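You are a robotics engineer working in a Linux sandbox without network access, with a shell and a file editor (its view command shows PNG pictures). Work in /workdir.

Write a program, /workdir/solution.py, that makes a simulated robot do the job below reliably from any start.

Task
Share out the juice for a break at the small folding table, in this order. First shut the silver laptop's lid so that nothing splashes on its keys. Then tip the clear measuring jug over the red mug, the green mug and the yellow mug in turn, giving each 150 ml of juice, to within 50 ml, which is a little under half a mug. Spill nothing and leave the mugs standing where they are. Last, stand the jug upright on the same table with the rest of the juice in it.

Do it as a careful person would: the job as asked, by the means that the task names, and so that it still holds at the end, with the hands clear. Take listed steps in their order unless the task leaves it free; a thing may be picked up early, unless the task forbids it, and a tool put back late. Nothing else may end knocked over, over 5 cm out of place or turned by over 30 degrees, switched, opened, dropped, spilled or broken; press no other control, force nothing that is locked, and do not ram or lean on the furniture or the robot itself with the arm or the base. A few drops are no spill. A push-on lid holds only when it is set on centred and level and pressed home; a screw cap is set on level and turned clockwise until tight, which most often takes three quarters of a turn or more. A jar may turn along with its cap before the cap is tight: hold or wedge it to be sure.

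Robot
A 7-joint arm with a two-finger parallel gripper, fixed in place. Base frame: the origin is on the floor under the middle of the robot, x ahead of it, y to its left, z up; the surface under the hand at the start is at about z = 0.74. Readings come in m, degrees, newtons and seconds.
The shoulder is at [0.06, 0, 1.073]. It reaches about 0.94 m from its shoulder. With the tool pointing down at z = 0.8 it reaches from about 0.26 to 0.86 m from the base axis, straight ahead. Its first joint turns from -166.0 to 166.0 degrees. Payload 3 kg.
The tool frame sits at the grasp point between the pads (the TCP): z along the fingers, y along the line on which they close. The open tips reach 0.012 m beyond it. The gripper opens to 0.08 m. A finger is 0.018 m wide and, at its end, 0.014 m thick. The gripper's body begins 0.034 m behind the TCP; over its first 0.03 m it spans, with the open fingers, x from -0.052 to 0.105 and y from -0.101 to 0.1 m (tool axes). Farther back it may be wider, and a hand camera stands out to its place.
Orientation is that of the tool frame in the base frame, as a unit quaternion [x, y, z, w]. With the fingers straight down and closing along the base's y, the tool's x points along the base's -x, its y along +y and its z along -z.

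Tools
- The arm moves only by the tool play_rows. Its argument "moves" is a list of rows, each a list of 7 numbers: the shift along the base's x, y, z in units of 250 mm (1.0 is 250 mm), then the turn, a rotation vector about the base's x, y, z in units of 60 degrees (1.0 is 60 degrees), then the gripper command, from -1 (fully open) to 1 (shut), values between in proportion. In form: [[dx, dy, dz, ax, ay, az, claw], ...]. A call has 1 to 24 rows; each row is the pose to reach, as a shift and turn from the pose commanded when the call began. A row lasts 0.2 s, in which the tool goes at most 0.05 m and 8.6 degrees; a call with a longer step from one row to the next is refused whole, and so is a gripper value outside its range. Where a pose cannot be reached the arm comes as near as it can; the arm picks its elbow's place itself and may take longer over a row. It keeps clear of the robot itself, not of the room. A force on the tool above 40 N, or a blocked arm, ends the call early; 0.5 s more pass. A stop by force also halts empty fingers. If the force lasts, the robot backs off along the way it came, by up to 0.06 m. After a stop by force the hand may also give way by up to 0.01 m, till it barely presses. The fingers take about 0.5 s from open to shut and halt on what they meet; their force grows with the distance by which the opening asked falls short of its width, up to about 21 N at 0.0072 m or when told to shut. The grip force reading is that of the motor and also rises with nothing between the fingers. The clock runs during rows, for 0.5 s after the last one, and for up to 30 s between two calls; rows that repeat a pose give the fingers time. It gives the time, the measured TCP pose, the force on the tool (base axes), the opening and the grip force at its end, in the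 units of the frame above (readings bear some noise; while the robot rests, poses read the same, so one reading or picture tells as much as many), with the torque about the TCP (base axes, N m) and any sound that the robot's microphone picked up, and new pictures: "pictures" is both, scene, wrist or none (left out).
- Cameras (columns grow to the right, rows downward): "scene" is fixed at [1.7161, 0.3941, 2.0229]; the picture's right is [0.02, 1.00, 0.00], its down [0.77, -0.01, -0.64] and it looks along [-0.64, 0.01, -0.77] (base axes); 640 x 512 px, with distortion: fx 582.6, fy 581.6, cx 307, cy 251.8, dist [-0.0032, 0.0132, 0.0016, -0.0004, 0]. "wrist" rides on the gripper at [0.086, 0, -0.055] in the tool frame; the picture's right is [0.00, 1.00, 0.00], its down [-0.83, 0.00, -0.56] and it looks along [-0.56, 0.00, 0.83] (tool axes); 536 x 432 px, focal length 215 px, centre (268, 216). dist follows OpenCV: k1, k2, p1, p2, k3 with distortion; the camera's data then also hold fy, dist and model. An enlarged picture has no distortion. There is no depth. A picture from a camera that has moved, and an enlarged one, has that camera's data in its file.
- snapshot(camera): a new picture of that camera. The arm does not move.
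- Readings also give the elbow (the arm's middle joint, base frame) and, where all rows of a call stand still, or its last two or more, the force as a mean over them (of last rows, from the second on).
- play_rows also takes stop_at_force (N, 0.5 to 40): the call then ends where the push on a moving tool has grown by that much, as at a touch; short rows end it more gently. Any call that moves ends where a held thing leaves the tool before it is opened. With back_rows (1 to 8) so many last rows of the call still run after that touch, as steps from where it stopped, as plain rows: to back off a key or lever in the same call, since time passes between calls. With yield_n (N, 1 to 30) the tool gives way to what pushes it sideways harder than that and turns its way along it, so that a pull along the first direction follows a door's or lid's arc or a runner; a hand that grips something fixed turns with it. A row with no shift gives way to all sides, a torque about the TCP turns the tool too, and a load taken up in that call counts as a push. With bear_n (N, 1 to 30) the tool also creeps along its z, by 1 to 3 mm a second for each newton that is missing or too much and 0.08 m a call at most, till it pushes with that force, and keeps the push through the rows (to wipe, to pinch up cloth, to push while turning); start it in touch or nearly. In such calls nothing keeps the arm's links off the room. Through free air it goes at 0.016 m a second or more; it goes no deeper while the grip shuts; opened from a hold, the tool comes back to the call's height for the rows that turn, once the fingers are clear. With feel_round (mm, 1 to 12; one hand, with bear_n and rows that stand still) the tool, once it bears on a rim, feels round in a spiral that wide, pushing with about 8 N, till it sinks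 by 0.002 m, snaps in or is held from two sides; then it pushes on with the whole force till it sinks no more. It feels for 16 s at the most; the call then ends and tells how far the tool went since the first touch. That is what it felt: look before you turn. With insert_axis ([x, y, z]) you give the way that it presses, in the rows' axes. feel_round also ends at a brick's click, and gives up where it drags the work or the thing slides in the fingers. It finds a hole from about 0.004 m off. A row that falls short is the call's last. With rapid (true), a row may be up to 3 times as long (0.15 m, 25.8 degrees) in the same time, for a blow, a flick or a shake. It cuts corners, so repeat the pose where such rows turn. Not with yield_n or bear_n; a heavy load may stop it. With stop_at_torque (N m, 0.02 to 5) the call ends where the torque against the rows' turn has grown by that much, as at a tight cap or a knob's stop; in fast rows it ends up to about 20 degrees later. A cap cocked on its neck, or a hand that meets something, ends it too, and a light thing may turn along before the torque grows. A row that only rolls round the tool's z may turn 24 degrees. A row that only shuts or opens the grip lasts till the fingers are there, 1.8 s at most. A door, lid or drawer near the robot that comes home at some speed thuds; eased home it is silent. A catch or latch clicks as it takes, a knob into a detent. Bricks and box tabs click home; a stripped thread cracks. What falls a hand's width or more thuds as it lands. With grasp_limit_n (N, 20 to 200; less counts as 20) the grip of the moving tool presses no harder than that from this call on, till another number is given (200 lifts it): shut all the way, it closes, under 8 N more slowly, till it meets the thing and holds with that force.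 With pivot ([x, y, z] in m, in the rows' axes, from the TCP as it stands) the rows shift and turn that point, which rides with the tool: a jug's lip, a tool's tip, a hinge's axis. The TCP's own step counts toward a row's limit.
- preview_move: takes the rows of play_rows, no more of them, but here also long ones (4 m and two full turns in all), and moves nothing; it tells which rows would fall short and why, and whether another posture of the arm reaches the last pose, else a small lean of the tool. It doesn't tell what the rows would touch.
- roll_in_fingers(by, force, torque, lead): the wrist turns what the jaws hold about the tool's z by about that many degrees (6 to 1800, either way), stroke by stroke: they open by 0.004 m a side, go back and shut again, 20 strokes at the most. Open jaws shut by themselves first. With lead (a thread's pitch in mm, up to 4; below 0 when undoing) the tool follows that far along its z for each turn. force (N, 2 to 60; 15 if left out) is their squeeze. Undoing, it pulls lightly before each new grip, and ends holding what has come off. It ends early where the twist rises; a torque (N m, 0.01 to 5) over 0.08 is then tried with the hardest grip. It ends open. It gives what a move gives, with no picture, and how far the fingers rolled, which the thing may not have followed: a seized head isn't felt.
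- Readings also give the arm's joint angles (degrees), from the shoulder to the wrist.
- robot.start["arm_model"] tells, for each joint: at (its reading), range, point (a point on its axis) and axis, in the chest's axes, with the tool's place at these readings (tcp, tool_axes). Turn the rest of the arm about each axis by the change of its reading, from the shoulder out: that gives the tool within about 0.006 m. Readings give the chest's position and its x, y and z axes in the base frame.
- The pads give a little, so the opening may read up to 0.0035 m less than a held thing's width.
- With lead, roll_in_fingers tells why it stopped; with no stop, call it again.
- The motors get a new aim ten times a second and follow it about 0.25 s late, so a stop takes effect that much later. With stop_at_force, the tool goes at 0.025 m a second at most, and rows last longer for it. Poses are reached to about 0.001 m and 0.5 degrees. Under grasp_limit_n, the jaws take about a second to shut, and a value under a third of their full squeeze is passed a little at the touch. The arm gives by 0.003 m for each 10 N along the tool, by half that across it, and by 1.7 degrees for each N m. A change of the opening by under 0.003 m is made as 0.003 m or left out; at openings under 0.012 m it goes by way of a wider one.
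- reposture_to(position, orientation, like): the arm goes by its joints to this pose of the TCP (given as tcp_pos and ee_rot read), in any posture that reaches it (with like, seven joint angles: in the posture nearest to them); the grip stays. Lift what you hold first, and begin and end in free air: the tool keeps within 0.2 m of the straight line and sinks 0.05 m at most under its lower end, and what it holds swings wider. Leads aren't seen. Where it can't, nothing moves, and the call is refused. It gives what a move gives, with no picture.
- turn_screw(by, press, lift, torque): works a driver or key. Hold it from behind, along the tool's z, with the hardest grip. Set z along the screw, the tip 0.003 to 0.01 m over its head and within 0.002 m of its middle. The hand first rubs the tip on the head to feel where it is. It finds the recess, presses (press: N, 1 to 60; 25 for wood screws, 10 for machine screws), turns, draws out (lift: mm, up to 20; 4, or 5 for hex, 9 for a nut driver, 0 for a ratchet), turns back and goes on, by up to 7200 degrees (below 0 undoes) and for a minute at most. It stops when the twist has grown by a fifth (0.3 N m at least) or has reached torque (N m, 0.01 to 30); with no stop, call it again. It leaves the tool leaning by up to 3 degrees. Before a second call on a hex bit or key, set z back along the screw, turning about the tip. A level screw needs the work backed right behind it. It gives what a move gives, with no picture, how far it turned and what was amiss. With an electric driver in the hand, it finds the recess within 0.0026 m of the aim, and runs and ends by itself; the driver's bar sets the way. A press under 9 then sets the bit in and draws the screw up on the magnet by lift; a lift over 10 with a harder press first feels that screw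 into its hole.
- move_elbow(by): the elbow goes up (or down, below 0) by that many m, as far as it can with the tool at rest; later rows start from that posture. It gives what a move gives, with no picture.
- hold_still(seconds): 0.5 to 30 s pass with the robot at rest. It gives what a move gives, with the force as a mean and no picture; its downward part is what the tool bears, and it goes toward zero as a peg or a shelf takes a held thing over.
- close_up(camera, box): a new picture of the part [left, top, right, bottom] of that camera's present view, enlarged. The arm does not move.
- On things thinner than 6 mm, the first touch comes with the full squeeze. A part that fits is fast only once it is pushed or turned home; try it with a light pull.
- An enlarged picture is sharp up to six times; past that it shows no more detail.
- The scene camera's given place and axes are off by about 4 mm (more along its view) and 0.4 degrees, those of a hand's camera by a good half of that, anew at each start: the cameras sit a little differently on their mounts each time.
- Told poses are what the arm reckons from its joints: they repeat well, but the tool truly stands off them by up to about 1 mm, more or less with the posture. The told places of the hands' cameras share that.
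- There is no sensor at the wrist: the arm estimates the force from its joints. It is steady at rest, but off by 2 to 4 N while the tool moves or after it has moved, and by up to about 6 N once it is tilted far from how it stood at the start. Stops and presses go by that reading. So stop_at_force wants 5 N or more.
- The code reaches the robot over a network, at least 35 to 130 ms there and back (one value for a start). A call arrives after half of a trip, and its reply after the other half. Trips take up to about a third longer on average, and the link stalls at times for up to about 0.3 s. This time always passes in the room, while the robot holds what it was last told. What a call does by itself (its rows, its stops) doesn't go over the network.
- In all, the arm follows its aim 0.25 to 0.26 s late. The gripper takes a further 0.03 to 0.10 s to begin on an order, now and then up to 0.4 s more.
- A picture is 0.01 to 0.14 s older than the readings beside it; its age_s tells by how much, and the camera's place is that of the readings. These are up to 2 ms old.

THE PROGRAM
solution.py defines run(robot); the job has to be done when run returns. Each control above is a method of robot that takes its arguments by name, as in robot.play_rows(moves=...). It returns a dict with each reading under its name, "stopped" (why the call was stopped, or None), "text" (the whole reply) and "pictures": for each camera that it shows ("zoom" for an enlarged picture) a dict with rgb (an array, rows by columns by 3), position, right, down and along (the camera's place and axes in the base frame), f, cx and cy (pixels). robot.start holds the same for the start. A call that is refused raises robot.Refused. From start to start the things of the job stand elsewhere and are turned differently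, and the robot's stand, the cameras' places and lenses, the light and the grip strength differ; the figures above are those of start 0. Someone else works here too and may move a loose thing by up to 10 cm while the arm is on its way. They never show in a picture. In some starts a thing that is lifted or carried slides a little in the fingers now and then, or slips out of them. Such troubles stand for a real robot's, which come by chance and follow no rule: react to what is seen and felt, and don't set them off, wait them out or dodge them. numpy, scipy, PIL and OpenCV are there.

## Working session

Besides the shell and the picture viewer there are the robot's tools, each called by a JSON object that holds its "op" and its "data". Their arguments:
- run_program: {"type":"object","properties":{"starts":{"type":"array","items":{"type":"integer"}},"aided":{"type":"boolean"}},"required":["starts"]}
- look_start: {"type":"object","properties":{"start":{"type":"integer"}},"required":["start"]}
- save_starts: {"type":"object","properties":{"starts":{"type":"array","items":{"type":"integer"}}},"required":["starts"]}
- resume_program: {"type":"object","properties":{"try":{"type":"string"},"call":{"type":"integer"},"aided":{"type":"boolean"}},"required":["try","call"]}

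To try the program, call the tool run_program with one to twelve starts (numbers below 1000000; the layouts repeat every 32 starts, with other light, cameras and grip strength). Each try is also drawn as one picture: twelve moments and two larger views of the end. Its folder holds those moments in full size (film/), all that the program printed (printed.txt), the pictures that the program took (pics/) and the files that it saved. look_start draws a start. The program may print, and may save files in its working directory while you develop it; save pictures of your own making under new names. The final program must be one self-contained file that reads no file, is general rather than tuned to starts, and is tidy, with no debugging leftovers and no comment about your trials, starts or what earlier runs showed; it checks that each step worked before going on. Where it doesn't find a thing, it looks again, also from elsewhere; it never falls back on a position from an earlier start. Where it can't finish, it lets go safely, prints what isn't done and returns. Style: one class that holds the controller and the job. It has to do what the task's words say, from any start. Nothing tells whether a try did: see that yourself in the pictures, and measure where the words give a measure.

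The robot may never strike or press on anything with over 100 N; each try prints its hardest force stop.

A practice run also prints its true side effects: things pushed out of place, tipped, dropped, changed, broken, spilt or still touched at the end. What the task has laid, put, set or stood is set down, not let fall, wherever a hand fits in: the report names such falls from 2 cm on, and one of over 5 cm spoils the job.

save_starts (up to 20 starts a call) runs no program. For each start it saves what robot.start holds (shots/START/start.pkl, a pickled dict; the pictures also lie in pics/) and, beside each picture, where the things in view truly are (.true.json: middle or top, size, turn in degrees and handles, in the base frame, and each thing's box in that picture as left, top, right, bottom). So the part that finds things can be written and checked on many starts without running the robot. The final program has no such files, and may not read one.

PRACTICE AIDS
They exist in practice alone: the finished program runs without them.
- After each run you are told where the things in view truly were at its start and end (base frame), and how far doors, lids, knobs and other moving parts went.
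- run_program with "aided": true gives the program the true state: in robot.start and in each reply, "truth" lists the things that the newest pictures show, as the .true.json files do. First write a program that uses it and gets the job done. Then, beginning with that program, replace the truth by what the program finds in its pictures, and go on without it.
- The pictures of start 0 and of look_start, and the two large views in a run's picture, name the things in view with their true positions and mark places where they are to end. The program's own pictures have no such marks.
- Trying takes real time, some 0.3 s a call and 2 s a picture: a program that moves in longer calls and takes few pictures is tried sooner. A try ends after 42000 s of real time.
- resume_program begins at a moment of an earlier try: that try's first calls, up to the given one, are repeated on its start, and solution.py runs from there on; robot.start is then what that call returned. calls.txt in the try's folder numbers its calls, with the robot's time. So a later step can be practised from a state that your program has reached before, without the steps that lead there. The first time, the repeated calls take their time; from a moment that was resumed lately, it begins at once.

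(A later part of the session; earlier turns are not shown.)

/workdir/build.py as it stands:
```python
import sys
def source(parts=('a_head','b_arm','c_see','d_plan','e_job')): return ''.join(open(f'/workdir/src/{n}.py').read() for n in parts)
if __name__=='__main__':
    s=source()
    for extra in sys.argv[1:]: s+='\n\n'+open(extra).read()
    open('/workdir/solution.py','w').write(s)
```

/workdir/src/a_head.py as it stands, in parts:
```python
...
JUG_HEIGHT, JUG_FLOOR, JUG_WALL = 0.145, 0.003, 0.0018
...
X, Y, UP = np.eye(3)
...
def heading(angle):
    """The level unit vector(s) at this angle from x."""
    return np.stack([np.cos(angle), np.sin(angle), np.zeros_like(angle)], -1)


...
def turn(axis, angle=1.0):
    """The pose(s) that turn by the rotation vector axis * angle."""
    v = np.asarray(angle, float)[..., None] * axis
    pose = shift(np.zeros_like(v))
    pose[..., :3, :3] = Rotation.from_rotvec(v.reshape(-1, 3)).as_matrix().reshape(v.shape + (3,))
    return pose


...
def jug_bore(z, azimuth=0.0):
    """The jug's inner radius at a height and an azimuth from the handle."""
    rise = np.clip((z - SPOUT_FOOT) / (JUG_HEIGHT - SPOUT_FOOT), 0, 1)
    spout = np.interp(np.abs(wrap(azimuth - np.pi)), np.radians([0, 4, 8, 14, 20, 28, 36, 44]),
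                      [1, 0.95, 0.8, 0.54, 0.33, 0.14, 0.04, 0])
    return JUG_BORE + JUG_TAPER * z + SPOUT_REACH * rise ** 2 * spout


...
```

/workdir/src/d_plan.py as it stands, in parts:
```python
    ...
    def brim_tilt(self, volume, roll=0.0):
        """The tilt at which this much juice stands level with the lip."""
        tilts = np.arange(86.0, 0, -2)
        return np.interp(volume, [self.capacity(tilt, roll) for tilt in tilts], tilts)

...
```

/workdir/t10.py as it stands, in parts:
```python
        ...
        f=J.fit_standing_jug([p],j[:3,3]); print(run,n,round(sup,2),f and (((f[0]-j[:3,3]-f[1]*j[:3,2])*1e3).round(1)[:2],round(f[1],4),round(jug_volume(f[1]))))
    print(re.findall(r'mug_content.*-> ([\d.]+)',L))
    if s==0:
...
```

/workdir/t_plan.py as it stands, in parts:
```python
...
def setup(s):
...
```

{"op": "run_program", "data": {"starts": [7,8,20,31,28,6], "aided": true}}

```text
start 7: the program ran to its end; ended at 146 s after 88 calls; force stops 0; side effects: none; picture: runs/017_start7/film.png
truly, at the start (base frame, m): laptop lid middle [0.802, 0.454, 0.822], turned to 37.5 degrees (shut 0.0, open 125.0); measuring jug middle [0.332, 0.479, 0.812], turned 139.0 degrees; mug middle [0.51, 0.586, 0.787], turned -108.0 degrees; mug middle [0.556, 0.277, 0.787], turned 40.0 degrees; mug middle [0.307, 0.224, 0.787], turned 9.0 degrees; small folding table top [0.74, 0.39, 0.74], turned 180.0 degrees
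truly, at the end (base frame, m): laptop lid middle [0.802, 0.454, 0.822], turned to 37.5 degrees (shut 0.0, open 125.0); measuring jug middle [0.336, 0.485, 0.812], turned 136.0 degrees; mug middle [0.51, 0.586, 0.787], turned -108.0 degrees; mug middle [0.556, 0.277, 0.787], turned 40.0 degrees; mug middle [0.307, 0.224, 0.787], turned 9.0 degrees; small folding table top [0.74, 0.39, 0.74], turned 180.0 degrees
truly, parts that move: laptop lid turns from 0 (shut) to 125 (open) degrees: 37.5 at the start, 37.5 to 37.5 on the way, 37.5 at the end
t=44 w48.5 g39 | 12: z13 xy1 t0 y0 w48.5 g38 F-8 | 26: z26 xy1 t0 y0 w48.5 g38 F-8 | 42: z14 xy15 t12 y1 w53.8 g32 F-4
  after [2. 1. 0.] -3.0 0

start 8: the program ran to its end; ended at 141 s after 87 calls; force stops 0; side effects: none; picture: runs/017_start8/film.png
truly, at the start (base frame, m): laptop lid middle [0.802, 0.554, 0.822], turned to 37.5 degrees (shut 0.0, open 125.0); measuring jug middle [0.334, 0.68, 0.812], turned -94.0 degrees; mug middle [0.549, 0.551, 0.787], turned 81.0 degrees; mug middle [0.31, 0.489, 0.787], turned 158.0 degrees; mug middle [0.355, 0.294, 0.787], turned -76.0 degrees; small folding table top [0.74, 0.49, 0.74], turned 180.0 degrees
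truly, at the end (base frame, m): laptop lid middle [0.802, 0.554, 0.822], turned to 37.5 degrees (shut 0.0, open 125.0); measuring jug middle [0.336, 0.687, 0.812], turned -95.0 degrees; mug middle [0.549, 0.551, 0.787], turned 81.0 degrees; mug middle [0.31, 0.489, 0.787], turned 158.0 degrees; mug middle [0.355, 0.294, 0.787], turned -76.0 degrees
truly, parts that move: laptop lid turns from 0 (shut) to 125 (open) degrees: 37.5 at the start, 37.5 to 37.5 on the way, 37.5 at the end

start 20: the program ran to its end; ended at 143 s after 88 calls; force stops 0; side effects: none; picture: runs/017_start20/film.png
truly, at the start (base frame, m): laptop lid middle [0.802, 0.504, 0.822], turned to 37.5 degrees (shut 0.0, open 125.0); measuring jug middle [0.353, 0.557, 0.812], turned 48.0 degrees; mug middle [0.538, 0.661, 0.787], turned -6.0 degrees; mug middle [0.459, 0.279, 0.787], turned 87.0 degrees; mug middle [0.323, 0.337, 0.787], turned 86.0 degrees; small folding table top [0.74, 0.44, 0.74], turned 180.0 degrees
truly, at the end (base frame, m): laptop lid middle [0.802, 0.504, 0.822], turned to 37.5 degrees (shut 0.0, open 125.0); measuring jug middle [0.347, 0.564, 0.812], turned 46.0 degrees; mug middle [0.538, 0.661, 0.787], turned -6.0 degrees; mug middle [0.323, 0.337, 0.787], turned 86.0 degrees; slim keyboard box middle [0.78, 0.65, 0.746], turned -179.0 degrees
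truly, parts that move: laptop lid turns from 0 (shut) to 125 (open) degrees: 37.5 at the start, 37.5 to 37.5 on the way, 37.5 at the end

start 31: the program ran to its end; ended at 140 s after 88 calls; force stops 0; side effects: none; picture: runs/017_start31/film.png
truly, at the start (base frame, m): laptop lid middle [0.802, 0.505, 0.822], turned to 37.5 degrees (shut 0.0, open 125.0); measuring jug middle [0.294, 0.599, 0.812], turned -9.0 degrees; mug middle [0.507, 0.667, 0.787], turned 4.0 degrees; mug middle [0.484, 0.279, 0.787], turned -20.0 degrees; mug middle [0.306, 0.235, 0.787], turned 52.0 degrees; small folding table top [0.74, 0.44, 0.74], turned -180.0 degrees
truly, at the end (base frame, m): laptop lid middle [0.802, 0.505, 0.822], turned to 37.5 degrees (shut 0.0, open 125.0); measuring jug middle [0.281, 0.598, 0.812], turned -8.0 degrees; mug middle [0.507, 0.667, 0.787], turned 4.0 degrees; mug middle [0.484, 0.279, 0.787], turned -20.0 degrees; mug middle [0.306, 0.235, 0.787], turned 52.0 degrees
truly, parts that move: laptop lid turns from 0 (shut) to 125 (open) degrees: 37.5 at the start, 37.5 to 37.5 on the way, 37.5 at the end
t=27 w48.8 g32 | 12: z12 xy1 t0 y0 w48.4 g32 F-8 | 26: z26 xy0 t0 y0 w48.4 g32 F-9 | 42: z15 xy3 t2 y0 w44.9 g20 F-9
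  after [-3. -1.  0.] 0.0 0
t=42 w48.8 g32 | 12: z11 xy1 t0 y-1 w48.8 g32 F-8 | 26: z25 xy0 t0 y-1 w48.8 g32 F-9 | 42: z42 xy1 t0 y-1 w48.8 g33 F-8 | 60: z-1 xy18 t0 y0 w38.6 g0 F-0 STOP
  after [-18.   0.  -1.] 0.0 0

start 28: the program ran to its end; ended at 137 s after 85 calls; force stops 0; side effects: none; picture: runs/017_start28/film.png
truly, at the start (base frame, m): laptop lid middle [0.802, 0.505, 0.822], turned to 37.5 degrees (shut 0.0, open 125.0); measuring jug middle [0.3, 0.514, 0.812], turned 4.0 degrees; mug middle [0.543, 0.635, 0.787], turned 175.0 degrees; mug middle [0.513, 0.229, 0.787], turned -106.0 degrees; mug middle [0.292, 0.311, 0.787], turned 74.0 degrees; small folding table top [0.74, 0.44, 0.74], turned -180.0 degrees
truly, at the end (base frame, m): laptop lid middle [0.802, 0.505, 0.822], turned to 37.5 degrees (shut 0.0, open 125.0); measuring jug middle [0.307, 0.515, 0.812], turned 8.0 degrees; mug middle [0.543, 0.635, 0.787], turned 175.0 degrees; mug middle [0.513, 0.229, 0.787], turned -106.0 degrees; mug middle [0.292, 0.311, 0.787], turned 74.0 degrees
truly, parts that move: laptop lid turns from 0 (shut) to 125 (open) degrees: 37.5 at the start, 37.5 to 37.5 on the way, 37.5 at the end
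t=129 w48.5 g38 | 12: z11 xy1 t1 y0 w48.5 g38 F-9 | 26: z4 xy3 t3 y1 w48.7 g25 F-2
  after [0. 0. 0.] 2.0 0

start 6: the program ran to its end; ended at 137 s after 84 calls; force stops 0; side effects: none; picture: runs/017_start6/film.png
truly, at the start (base frame, m): laptop lid middle [0.802, 0.454, 0.822], turned to 37.5 degrees (shut 0.0, open 125.0); measuring jug middle [0.304, 0.57, 0.812], turned -22.0 degrees; mug middle [0.481, 0.584, 0.787], turned 108.0 degrees; mug middle [0.363, 0.373, 0.787], turned -87.0 degrees; mug middle [0.426, 0.19, 0.787], turned -175.0 degrees; small folding table top [0.74, 0.39, 0.74], turned 180.0 degrees
truly, at the end (base frame, m): laptop lid middle [0.802, 0.454, 0.822], turned to 37.5 degrees (shut 0.0, open 125.0); measuring jug middle [0.308, 0.572, 0.812], turned -22.0 degrees; mug middle [0.481, 0.584, 0.787], turned 108.0 degrees; mug middle [0.363, 0.373, 0.787], turned -87.0 degrees; mug middle [0.426, 0.19, 0.787], turned -175.0 degrees
truly, parts that move: laptop lid turns from 0 (shut) to 125 (open) degrees: 37.5 at the start, 37.5 to 37.5 on the way, 37.5 at the end
t=86 w48.7 g34 | 12: z1 xy0 t0 y0 w48.1 g32 F1
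  after [-1.  0.  0.] 0.0 0
```

```bash
cd /workdir; for s in 7 8 20 31 28 6; do echo "== $s"; sed -E 's/ xy[01] t[01] y-?[01]//g' runs/017_start$s/log.txt | cut -c1-170; done
```

```text
== 7
t=14 w48.5 g38 | 12: z11 w48.5 g38 F-8 | 26: z25 w48.5 g38 F-8 | 42: z41 w48.5 g38 F-8 | 60: z59 w48.5 g38 F-8
t=28 w48.5 g38 | 12: z12 w48.5 g38 F-8 | 26: z27 w48.5 g38 F-7 | 42: z43 w48.5 g39 F-7 | 60: z60 w48.5 g38 F-8
t=44 w48.5 g39 | 12: z13 w48.5 g38 F-8 | 26: z26 w48.5 g38 F-8 | 42: z14 xy15 t12 y1 w53.8 g32 F-4
t=59 w48.5 g38 | 12: z11 w48.5 g39 F-8 | 26: z26 w48.5 g38 F-8 | 42: z41 w48.5 g38 F-9 | 60: z59 w48.5 g39 F-8
t=74 w48.5 g38 | 12: z11 w48.5 g39 F-8 | 26: z26 w48.5 g38 F-8 | 42: z42 w48.5 g38 F-8 | 60: z59 w48.5 g39 F-8
t=89 w48.5 g38 | 12: z11 w48.3 g38 F-9 | 26: z26 w48.3 g39 F-9 | 42: z42 w48.3 g38 F-8 | 60: z60 w48.3 g39 F-8
t=104 w48.5 g38 | 12: z12 w48.5 g38 F-8 | 26: z27 w48.5 g38 F-8 | 42: z44 w48.5 g38 F-8 | 60: z61 w48.5 g38 F-7
t=119 w48.5 g38 | 12: z11 w48.5 g38 F-8 | 26: z26 w48.5 g38 F-8 | 42: z42 w48.5 g38 F-9 | 60: z59 w48.5 g39 F-7
t=134 w48.5 g38 | 12: z11 w48.3 g38 F-7 | 26: z26 w48.3 g38 F-6 | 42: z42 w48.3 g38 F-7 | 60: z60 w48.3 g38 F-7
== 8
t=11 w48.5 g42 | 12: z12 w48.3 g42 F-9 | 26: z26 w48.3 g42 F-10 | 42: z42 w48.3 g43 F-10 | 60: z60 w48.3 g43 F-9
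t=26 w48.5 g42 | 12: z12 w48.5 g43 F-7 | 26: z26 w48.5 g43 F-10 | 42: z42 w48.5 g43 F-9 | 60: z60 w48.3 g43 F-9
t=41 w48.5 g42 | 12: z11 w48.5 g42 F-8 | 26: z25 w48.5 g42 F-7 | 42: z41 w48.5 g42 F-8 | 60: z60 w48.5 g42 F-5
t=56 w48.5 g42 | 12: z11 w48.5 g43 F-8 | 26: z26 w48.5 g42 F-9 | 42: z42 w48.5 g42 F-9 | 60: z60 w48.5 g42 F-7
t=70 w48.5 g42 | 12: z11 w48.5 g42 F-9 | 26: z23 xy1 t2 y0 w48.1 g40 F-9 | 42: z40 xy1 t2 y0 w48.1 g40 F-9 | 60: z57 xy1 t2 y0 w48.1 g40 F-7
t=84 w48.5 g43 | 12: z12 w48.5 g42 F-12 | 26: z26 w48.5 g42 F-14 | 42: z42 w48.5 g42 F-13 | 60: z60 w48.5 g42 F-13
t=98 w48.5 g42 | 12: z10 w48.5 g42 F-10 | 26: z24 w48.5 g42 F-8 | 42: z41 w48.5 g42 F-10 | 60: z59 w48.5 g42 F-9
t=113 w48.7 g42 | 12: z11 w48.5 g42 F-6 | 26: z25 w48.5 g42 F-10 | 42: z41 w48.5 g42 F-8 | 60: z59 w48.5 g42 F-8
t=129 w48.5 g43 | 12: z11 w48.5 g43 F-7 | 26: z26 w48.5 g43 F-8 | 42: z42 w48.5 g42 F-7 | 60: z60 w48.5 g42 F-6
== 20
t=15 w48.5 g42 | 12: z12 w48.5 g42 F-9 | 26: z27 w48.5 g41 F-11 | 42: z43 w48.5 g41 F-10 | 60: z60 w48.5 g41 F-12
t=31 w48.5 g42 | 12: z11 xy2 t1 y0 w48.5 g42 F-10 | 26: z25 w48.5 g42 F-9 | 42: z41 xy2 t1 y0 w48.5 g41 F-10 | 60: z59 xy2 t1 y0 w48.5 g42 F-10
t=45 w48.5 g41 | 12: z12 w48.5 g41 F-9 | 26: z26 w48.5 g41 F-10 | 42: z42 w48.5 g41 F-8 | 60: z59 w48.5 g42 F-8
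t=59 w48.5 g41 | 12: z12 xy2 t1 y0 w48.8 g42 F-10 | 26: z26 w48.8 g42 F-12 | 42: z43 xy2 t1 y0 w48.8 g42 F-11 | 60: z60 w48.8 g42 F-9
t=73 w48.5 g41 | 12: z12 w48.5 g42 F-7 | 26: z27 w48.5 g42 F-9 | 42: z43 w48.5 g42 F-9 | 60: z62 w48.5 g41 F-8
t=87 w48.5 g42 | 12: z12 w48.5 g41 F-10 | 26: z26 xy2 t0 y0 w48.5 g41 F-10 | 42: z42 w48.5 g41 F-9 | 60: z60 xy2 t0 y0 w48.5 g41 F-9
t=102 w48.5 g42 | 12: z12 w48.5 g42 F-9 | 26: z27 w48.5 g42 F-9 | 42: z43 w48.5 g42 F-9 | 60: z61 w48.5 g41 F-8
t=116 w48.8 g41 | 12: z12 w48.5 g41 F-9 | 26: z25 w48.5 g41 F-10 | 42: z41 w48.5 g42 F-10 | 60: z60 w48.5 g41 F-10
t=131 w48.5 g42 | 12: z12 w48.5 g41 F-8 | 26: z27 w48.5 g42 F-6 | 42: z43 w48.5 g42 F-7 | 60: z61 w48.5 g41 F-7
== 31
t=13 w48.4 g32 | 12: z11 w48.4 g32 F-8 | 26: z25 w48.4 g32 F-9 | 42: z41 w48.4 g32 F-8 | 60: z59 w48.4 g32 F-8
t=27 w48.8 g32 | 12: z12 w48.4 g32 F-8 | 26: z26 w48.4 g32 F-9 | 42: z15 xy3 t2 y0 w44.9 g20 F-9
t=42 w48.8 g32 | 12: z11 w48.8 g32 F-8 | 26: z25 w48.8 g32 F-9 | 42: z42 w48.8 g33 F-8 | 60: z-1 xy18 t0 y0 w38.6 g0 F-0 STOP
t=56 w48.8 g32 | 12: z13 w48.8 g32 F-8 | 26: z26 w48.8 g32 F-8 | 42: z43 w48.8 g32 F-8 | 60: z61 w48.8 g32 F-8
t=71 w48.8 g32 | 12: z12 w48.8 g32 F-9 | 26: z27 w48.8 g32 F-10 | 42: z43 w48.8 g33 F-8 | 60: z61 w48.8 g33 F-8
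t=85 w48.4 g32 | 12: z11 w48.4 g32 F-8 | 26: z25 w48.4 g32 F-8 | 42: z41 w48.4 g32 F-8 | 60: z59 w48.4 g33 F-9
t=99 w48.4 g32 | 12: z12 w48.4 g32 F-8 | 26: z26 w48.4 g33 F-7 | 42: z43 w48.4 g32 F-6 | 60: z61 w48.4 g32 F-8
t=113 w48.8 g32 | 12: z12 w48.4 g32 F-7 | 26: z26 w48.4 g32 F-8 | 42: z42 w48.4 g32 F-7 | 60: z60 w48.4 g32 F-8
t=128 w48.4 g32 | 12: z11 w48.4 g32 F-8 | 26: z26 w48.4 g32 F-8 | 42: z41 w48.4 g32 F-10 | 60: z60 w48.4 g32 F-9
== 28
t=14 w48.5 g39 | 12: z12 w48.5 g38 F-6 | 26: z26 w48.5 g38 F-7 | 42: z42 w48.5 g38 F-8 | 60: z60 w48.5 g38 F-7
t=28 w48.5 g38 | 12: z11 w48.5 g38 F-8 | 26: z26 w48.5 g39 F-8 | 42: z42 w48.5 g38 F-10 | 60: z60 w48.5 g39 F-8
t=42 w48.5 g38 | 12: z13 w48.5 g38 F-10 | 26: z27 w48.5 g39 F-8 | 42: z43 w48.5 g38 F-9 | 60: z61 w48.5 g38 F-8
t=57 w48.5 g39 | 12: z13 w48.5 g38 F-8 | 26: z27 w48.5 g38 F-8 | 42: z42 w48.5 g39 F-8 | 60: z60 w48.5 g39 F-8
t=72 w48.5 g38 | 12: z11 w48.5 g38 F-10 | 26: z26 w48.5 g38 F-10 | 42: z41 w48.5 g38 F-8 | 60: z59 w48.5 g38 F-9
t=86 w48.7 g38 | 12: z12 w48.7 g38 F-8 | 26: z26 w48.7 g38 F-8 | 42: z42 w48.7 g38 F-7 | 60: z60 w48.7 g38 F-8
t=100 w48.5 g39 | 12: z13 w48.5 g38 F-8 | 26: z27 w48.5 g39 F-7 | 42: z42 w48.5 g38 F-8 | 60: z61 w48.5 g38 F-9
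t=115 w48.5 g38 | 12: z12 w48.5 g38 F-10 | 26: z27 w48.5 g38 F-10 | 42: z42 w48.5 g38 F-10 | 60: z61 w48.5 g38 F-9
t=129 w48.5 g38 | 12: z11 w48.5 g38 F-9 | 26: z4 xy3 t3 y1 w48.7 g25 F-2
== 6
t=12 w48.7 g34 | 12: z12 w48.4 g34 F-9 | 26: z27 w48.4 g33 F-8 | 42: z42 w48.4 g33 F-8 | 60: z60 w48.4 g33 F-9
t=28 w48.7 g33 | 12: z12 w48.7 g33 F-8 | 26: z26 w48.4 g33 F-9 | 42: z42 w48.4 g33 F-9 | 60: z60 w48.4 g33 F-8
t=42 w48.7 g33 | 12: z12 w48.7 g33 F-7 | 26: z26 w48.7 g33 F-6 | 42: z42 w48.7 g34 F-7 | 60: z60 w48.7 g34 F-6
t=57 w48.7 g34 | 12: z12 w48.7 g33 F-9 | 26: z26 w48.7 g33 F-7 | 42: z42 w48.7 g33 F-9 | 60: z60 w48.7 g34 F-8
t=72 w48.7 g33 | 12: z13 w48.4 g33 F-8 | 26: z27 w48.4 g33 F-7 | 42: z43 w48.4 g33 F-8 | 60: z61 w48.4 g33 F-8
t=86 w48.7 g34 | 12: z1 w48.1 g32 F1
t=96 w48.7 g34 | 12: z12 w48.7 g34 F-10 | 26: z28 w48.7 g33 F-9 | 42: z44 w48.7 g33 F-11 | 60: z61 w48.7 g32 F-12
t=110 w48.4 g33 | 12: z11 w48.4 g33 F-11 | 26: z26 w48.4 g34 F-10 | 42: z42 w48.4 g33 F-11 | 60: z60 w48.4 g34 F-10
t=124 w48.4 g33 | 12: z12 w48.4 g34 F-10 | 26: z27 w48.4 g33 F-10 | 42: z42 w48.4 g33 F-11 | 60: z60 w48.4 g34 F-10
```

```bash
cd /workdir; cat > t14.py <<'EOF'
from t_plan import *
import re,glob
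J=setup(0)
for f in sorted(sum([glob.glob(f'runs/{r}_start*/log.txt') for r in sys.argv[1:]],[])):
    L=open(f).read().replace('np.float64','').split('\n'); w=None; cur=None; juice=None; std=[]; ex=[]
    for i,l in enumerate(L):
        m=re.search(r'measure_jug.*True.*juice ([\d.]+) book (\S+)',l)
        if m: std.append(f'{float(m.group(1)):.0f}/{m.group(2)[:3]}')
        m=re.search(r'measure_slide.*true tilt (\d+).* w ([\d.]+)',l)
        if m: w=float(m.group(2)); tt=int(m.group(1))
        m=re.search(r'tilted \d+ [\d.]+ (\d+) .* ([\d.]+)$',l)
        if m: w1=float(m.group(2)); w0=w
        m=re.search(r'pour\((\w+), ([\d.]+)\) -> None \(\(?([\d.]+)\)?, \(?([-\d.]+)\)?.* juice (\d+) bias ([\d.]+)',l)
        if m: cur=(m.group(1),)+tuple(float(x) for x in m.groups()[1:])+(w0,w1); rd=[]
        m=re.search(r'mug_content.*-> ([\d.]+)',l)
        if m and cur: rd.append(round(float(m.group(1))))
        if m and i and L[i-2].startswith('extra'): ex.append(round(float(m.group(1))))
        m=re.search(r'take_stock.*juice (\d+)',l)
        if m and cur:
            mug,aim,tilt,roll,j0,b,w0,w1=cur; j1=float(m.group(1)); cur=None
            print(f'{f[5:-8]:12s} {mug:6s} aim {aim:3.0f} j0 {j0:3.0f} tilt {tilt:.1f} roll {np.degrees(roll):3.0f} bias {b:.1f} given {j0-j1:3.0f} eff.bias {tilt-J.brim_tilt(j1,roll):.1f} dw {1e3*(w1-w0):.1f} w0 {w0*1e3:.1f} {rd}')
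    print('    standing/book',std,'extra',ex)
EOF
python t14.py 016; grep -h -A3 "left the tool" runs/012_start31/log.txt | cut -c1-160 | head; grep -c thud runs/016_*/log.txt
```

```text
016_start10  red    aim 150 j0 600 tilt 57.0 roll   0 bias 5.3 given 141 eff.bias 5.7 dw -0.4 w0 48.6 [141]
016_start10  green  aim 150 j0 459 tilt 63.1 roll   0 bias 5.5 given 122 eff.bias 6.7 dw 0.0 w0 48.2 [123, 122, 116]
016_start10  yellow aim 150 j0 337 tilt 69.7 roll   0 bias 6.1 given 120 eff.bias 7.7 dw 0.0 w0 47.9 [120, 121, 119]
016_start10  yellow aim  22 j0 217 tilt 70.1 roll   0 bias 6.9 given  40 eff.bias 5.9 dw -0.4 w0 48.6 [160]
    standing/book ['600/Non', '166/216'] extra [153, 124, 166]
016_start12  red    aim 150 j0 610 tilt 56.6 roll   0 bias 5.3 given 155 eff.bias 5.1 dw -0.1 w0 48.5 [154]
016_start12  green  aim 150 j0 455 tilt 63.0 roll   0 bias 5.2 given 143 eff.bias 5.5 dw 0.0 w0 47.9 [143]
016_start12  yellow aim 150 j0 312 tilt 70.3 roll   0 bias 5.4 given 127 eff.bias 6.6 dw 0.0 w0 48.2 [128]
    standing/book ['610/Non', '288/312'] extra [153, 143]
016_start13  red    aim 150 j0 608 tilt 56.7 roll   0 bias 5.3 given 154 eff.bias 5.2 dw 0.0 w0 48.5 [153]
016_start13  green  aim 150 j0 454 tilt 63.1 roll   0 bias 5.2 given 160 eff.bias 4.8 dw 0.0 w0 48.0 [160]
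016_start13  yellow aim 150 j0 294 tilt 71.0 roll   0 bias 5.0 given 135 eff.bias 5.9 dw 0.0 w0 48.0 [135]
    standing/book ['608/Non', '450/454', '286/294', '143/158'] extra [155, 155, 137]
016_start20  red    aim 150 j0 597 tilt 57.4 roll  -7 bias 5.3 given 144 eff.bias 5.6 dw 0.0 w0 48.0 [144]
016_start20  green  aim 150 j0 453 tilt 63.3 roll   0 bias 5.4 given 152 eff.bias 5.3 dw 0.0 w0 48.0 [152]
016_start20  yellow aim 150 j0 301 tilt 71.0 roll   0 bias 5.4 given 124 eff.bias 6.9 dw 0.0 w0 48.3 [124, 124, 109]
    standing/book ['597/Non', '441/452', '276/301', '271/301'] extra [144, 165, 126]
016_start23  red    aim 150 j0 617 tilt 56.3 roll   0 bias 5.3 given 144 eff.bias 5.5 dw 0.0 w0 47.9 [144]
016_start23  green  aim 150 j0 473 tilt 62.4 roll   0 bias 5.4 given 149 eff.bias 5.4 dw 0.0 w0 47.9 [150]
016_start23  yellow aim 150 j0 324 tilt 69.8 roll   0 bias 5.4 given 122 eff.bias 7.0 dw -0.4 w0 47.9 [122, 122, 122]
    standing/book ['617/Non', '453/473'] extra [147, 151, 125]
016_start28  red    aim 150 j0 614 tilt 56.7 roll   7 bias 5.3 given 151 eff.bias 5.3 dw -0.2 w0 48.5 [152]
016_start28  green  aim 150 j0 463 tilt 62.7 roll   0 bias 5.3 given 137 eff.bias 5.9 dw 0.0 w0 48.3 [136]
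016_start28  yellow aim 150 j0 326 tilt 69.7 roll   0 bias 5.6 given 125 eff.bias 6.9 dw 0.0 w0 48.3 [120, 126, 125]
    standing/book ['614/Non', '608/614', '610/614', '456/462', '294/326'] extra [152, 150]
016_start31  red    aim 150 j0 617 tilt 56.5 roll  -7 bias 5.3 given 155 eff.bias 5.1 dw -0.4 w0 48.8 [155]
016_start31  green  aim 150 j0 462 tilt 62.7 roll   0 bias 5.2 given 146 eff.bias 5.4 dw 0.0 w0 48.0 [146]
016_start31  yellow aim 150 j0 316 tilt 70.1 roll   0 bias 5.3 given 117 eff.bias 7.1 dw 0.0 w0 48.4 [117, 116, 115]
016_start31  yellow aim  26 j0 199 tilt 70.5 roll   0 bias 6.2 given  24 eff.bias 6.3 dw 0.0 w0 48.4 [141]
    standing/book ['617/Non', '615/616', '616/616', '303/315', '301/315'] extra [156, 147, 153]
016_start6   red    aim 150 j0 611 tilt 56.5 roll   0 bias 5.3 given 147 eff.bias 5.4 dw 0.0 w0 48.1 [148]
016_start6   green  aim 150 j0 464 tilt 62.8 roll   0 bias 5.3 given 146 eff.bias 5.5 dw 0.0 w0 48.4 [146]
016_start6   yellow aim 150 j0 318 tilt 70.1 roll   0 bias 5.4 given 125 eff.bias 6.8 dw 0.0 w0 48.1 [125, 125, 109]
    standing/book ['611/Non', '456/463', '290/317'] extra [147, 161, 129]
016_start7   red    aim 150 j0 617 tilt 56.3 roll   0 bias 5.3 given 111 eff.bias 6.9 dw -1.0 w0 48.1 [111, 112, 111]
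016_start7   red    aim  31 j0 506 tilt 56.8 roll   0 bias 6.1 given  67 eff.bias 4.6 dw -0.5 w0 48.1 [178, 178, 179]
016_start7   green  aim 150 j0 439 tilt 63.9 roll   0 bias 5.4 given 138 eff.bias 5.9 dw -0.5 w0 48.3 [138]
016_start7   yellow aim 150 j0 301 tilt 71.3 roll   0 bias 5.6 given 107 eff.bias 8.1 dw -0.7 w0 48.3 [107, 108, 107]
016_start7   yellow aim  35 j0 194 tilt 72.0 roll   0 bias 6.8 given  32 eff.bias 7.0 dw 0.0 w0 48.3 [139]
    standing/book ['617/Non', '495/506', '501/506', '427/439', '269/300', '268/300', '163/193', '160/193'] extra [180, 153]
016_start8   red    aim 150 j0 611 tilt 56.6 roll   0 bias 5.3 given 132 eff.bias 6.0 dw 0.0 w0 48.3 [133]
016_start8   green  aim 150 j0 479 tilt 62.4 roll   0 bias 5.7 given 132 eff.bias 6.5 dw 0.0 w0 48.3 [132]
016_start8   yellow aim 150 j0 347 tilt 69.1 roll   0 bias 6.1 given 122 eff.bias 7.5 dw 0.0 w0 48.3 [122, 122, 121]
    standing/book ['611/Non', '604/611', '601/611', '603/611'] extra [145, 133, 114]
  STOP 91 stopped in row 10: the held thing left the tool; the commanded pose is now the measured one [2.1, -0.6, -0.3]
[91 160.4] pour RAISED the arm stopped in row 10: the held thing left the tool; the commanded pose is now the measured one
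[91 160.4] serve RAISED the arm stopped in row 10: the held thing left the tool; the commanded pose is now the measured one
  !! MOVED jug [0.365 0.147 0.694] -> [-0.132 -0.508  0.011] yaw -20->107.0 at call 92 t=161.4 tcp [0.4713, 0.2667, 1.0199]
   92 heard: thud, thud, thud
  !! MOVED jug [-0.132 -0.508  0.011] -> [-0.325 -0.587 -0.049] yaw 107->129.0 at call 93 t=162.6 tcp [0.4711, 0.2665, 1.0199]
runs/016_start10/log.txt:0
runs/016_start12/log.txt:0
runs/016_start13/log.txt:0
runs/016_start20/log.txt:0
runs/016_start23/log.txt:0
runs/016_start28/log.txt:0
runs/016_start31/log.txt:0
runs/016_start6/log.txt:0
runs/016_start7/log.txt:1
runs/016_start8/log.txt:0
```

```bash
cd /workdir; cat > t15.py <<'EOF'
from t_plan import *
J=setup(0)
def cap(tilt,head):
    up=(turn(Y,-np.radians(tilt)))[2,:3]; az=np.pi+np.linspace(-.7,.7,57); rim=jug_bore(JUG_HEIGHT,az)[:,None]*heading(az)+JUG_HEIGHT*UP
    return .008*np.clip(((rim@up).min()+head-J.jug_cells@up)/.002+.5,0,1).sum()
H=np.linspace(0,.02,41)
for name,rows in dict(standing=[(56.7,450),(57.4,441),(56.3,453),(56.7,456),(56.5,456),(63.,288),(63.1,286),(63.3,274),(62.7,294),(62.7,302),(62.8,290),(63.9,269),(69.7,166),(71,143),(71.3,161)],
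    mug0=[(56.7,462),(62.9,318),(70.2,194)],mug7=[(56.7,455),(62.9,304),(70.2,173)]).items():
    print(name,[f'{t}:{np.interp(v,[cap(t,h) for h in H],H)*1e3:.1f}' for t,v in rows])
for t in (50,56,57,63,64,70,71,75,80): print(t,round(cap(t,0)),round(cap(t,.009)))
EOF
python t15.py
```

```text
standing ['56.7:8.6', '57.4:9.1', '56.3:8.1', '56.7:9.0', '56.5:8.6', '63.0:7.5', '63.1:7.5', '63.3:6.9', '62.7:7.5', '62.7:8.1', '62.8:7.3', '63.9:7.5', '69.7:8.3', '71:8.2', '71.3:10.3']
mug0 ['56.7:9.4', '62.9:9.6', '70.2:11.5']
mug7 ['56.7:8.9', '62.9:8.6', '70.2:9.7']
50 492 620
56 346 474
57 323 449
63 198 308
64 179 286
70 84 169
71 71 152
75 29 90
80 1 30
```

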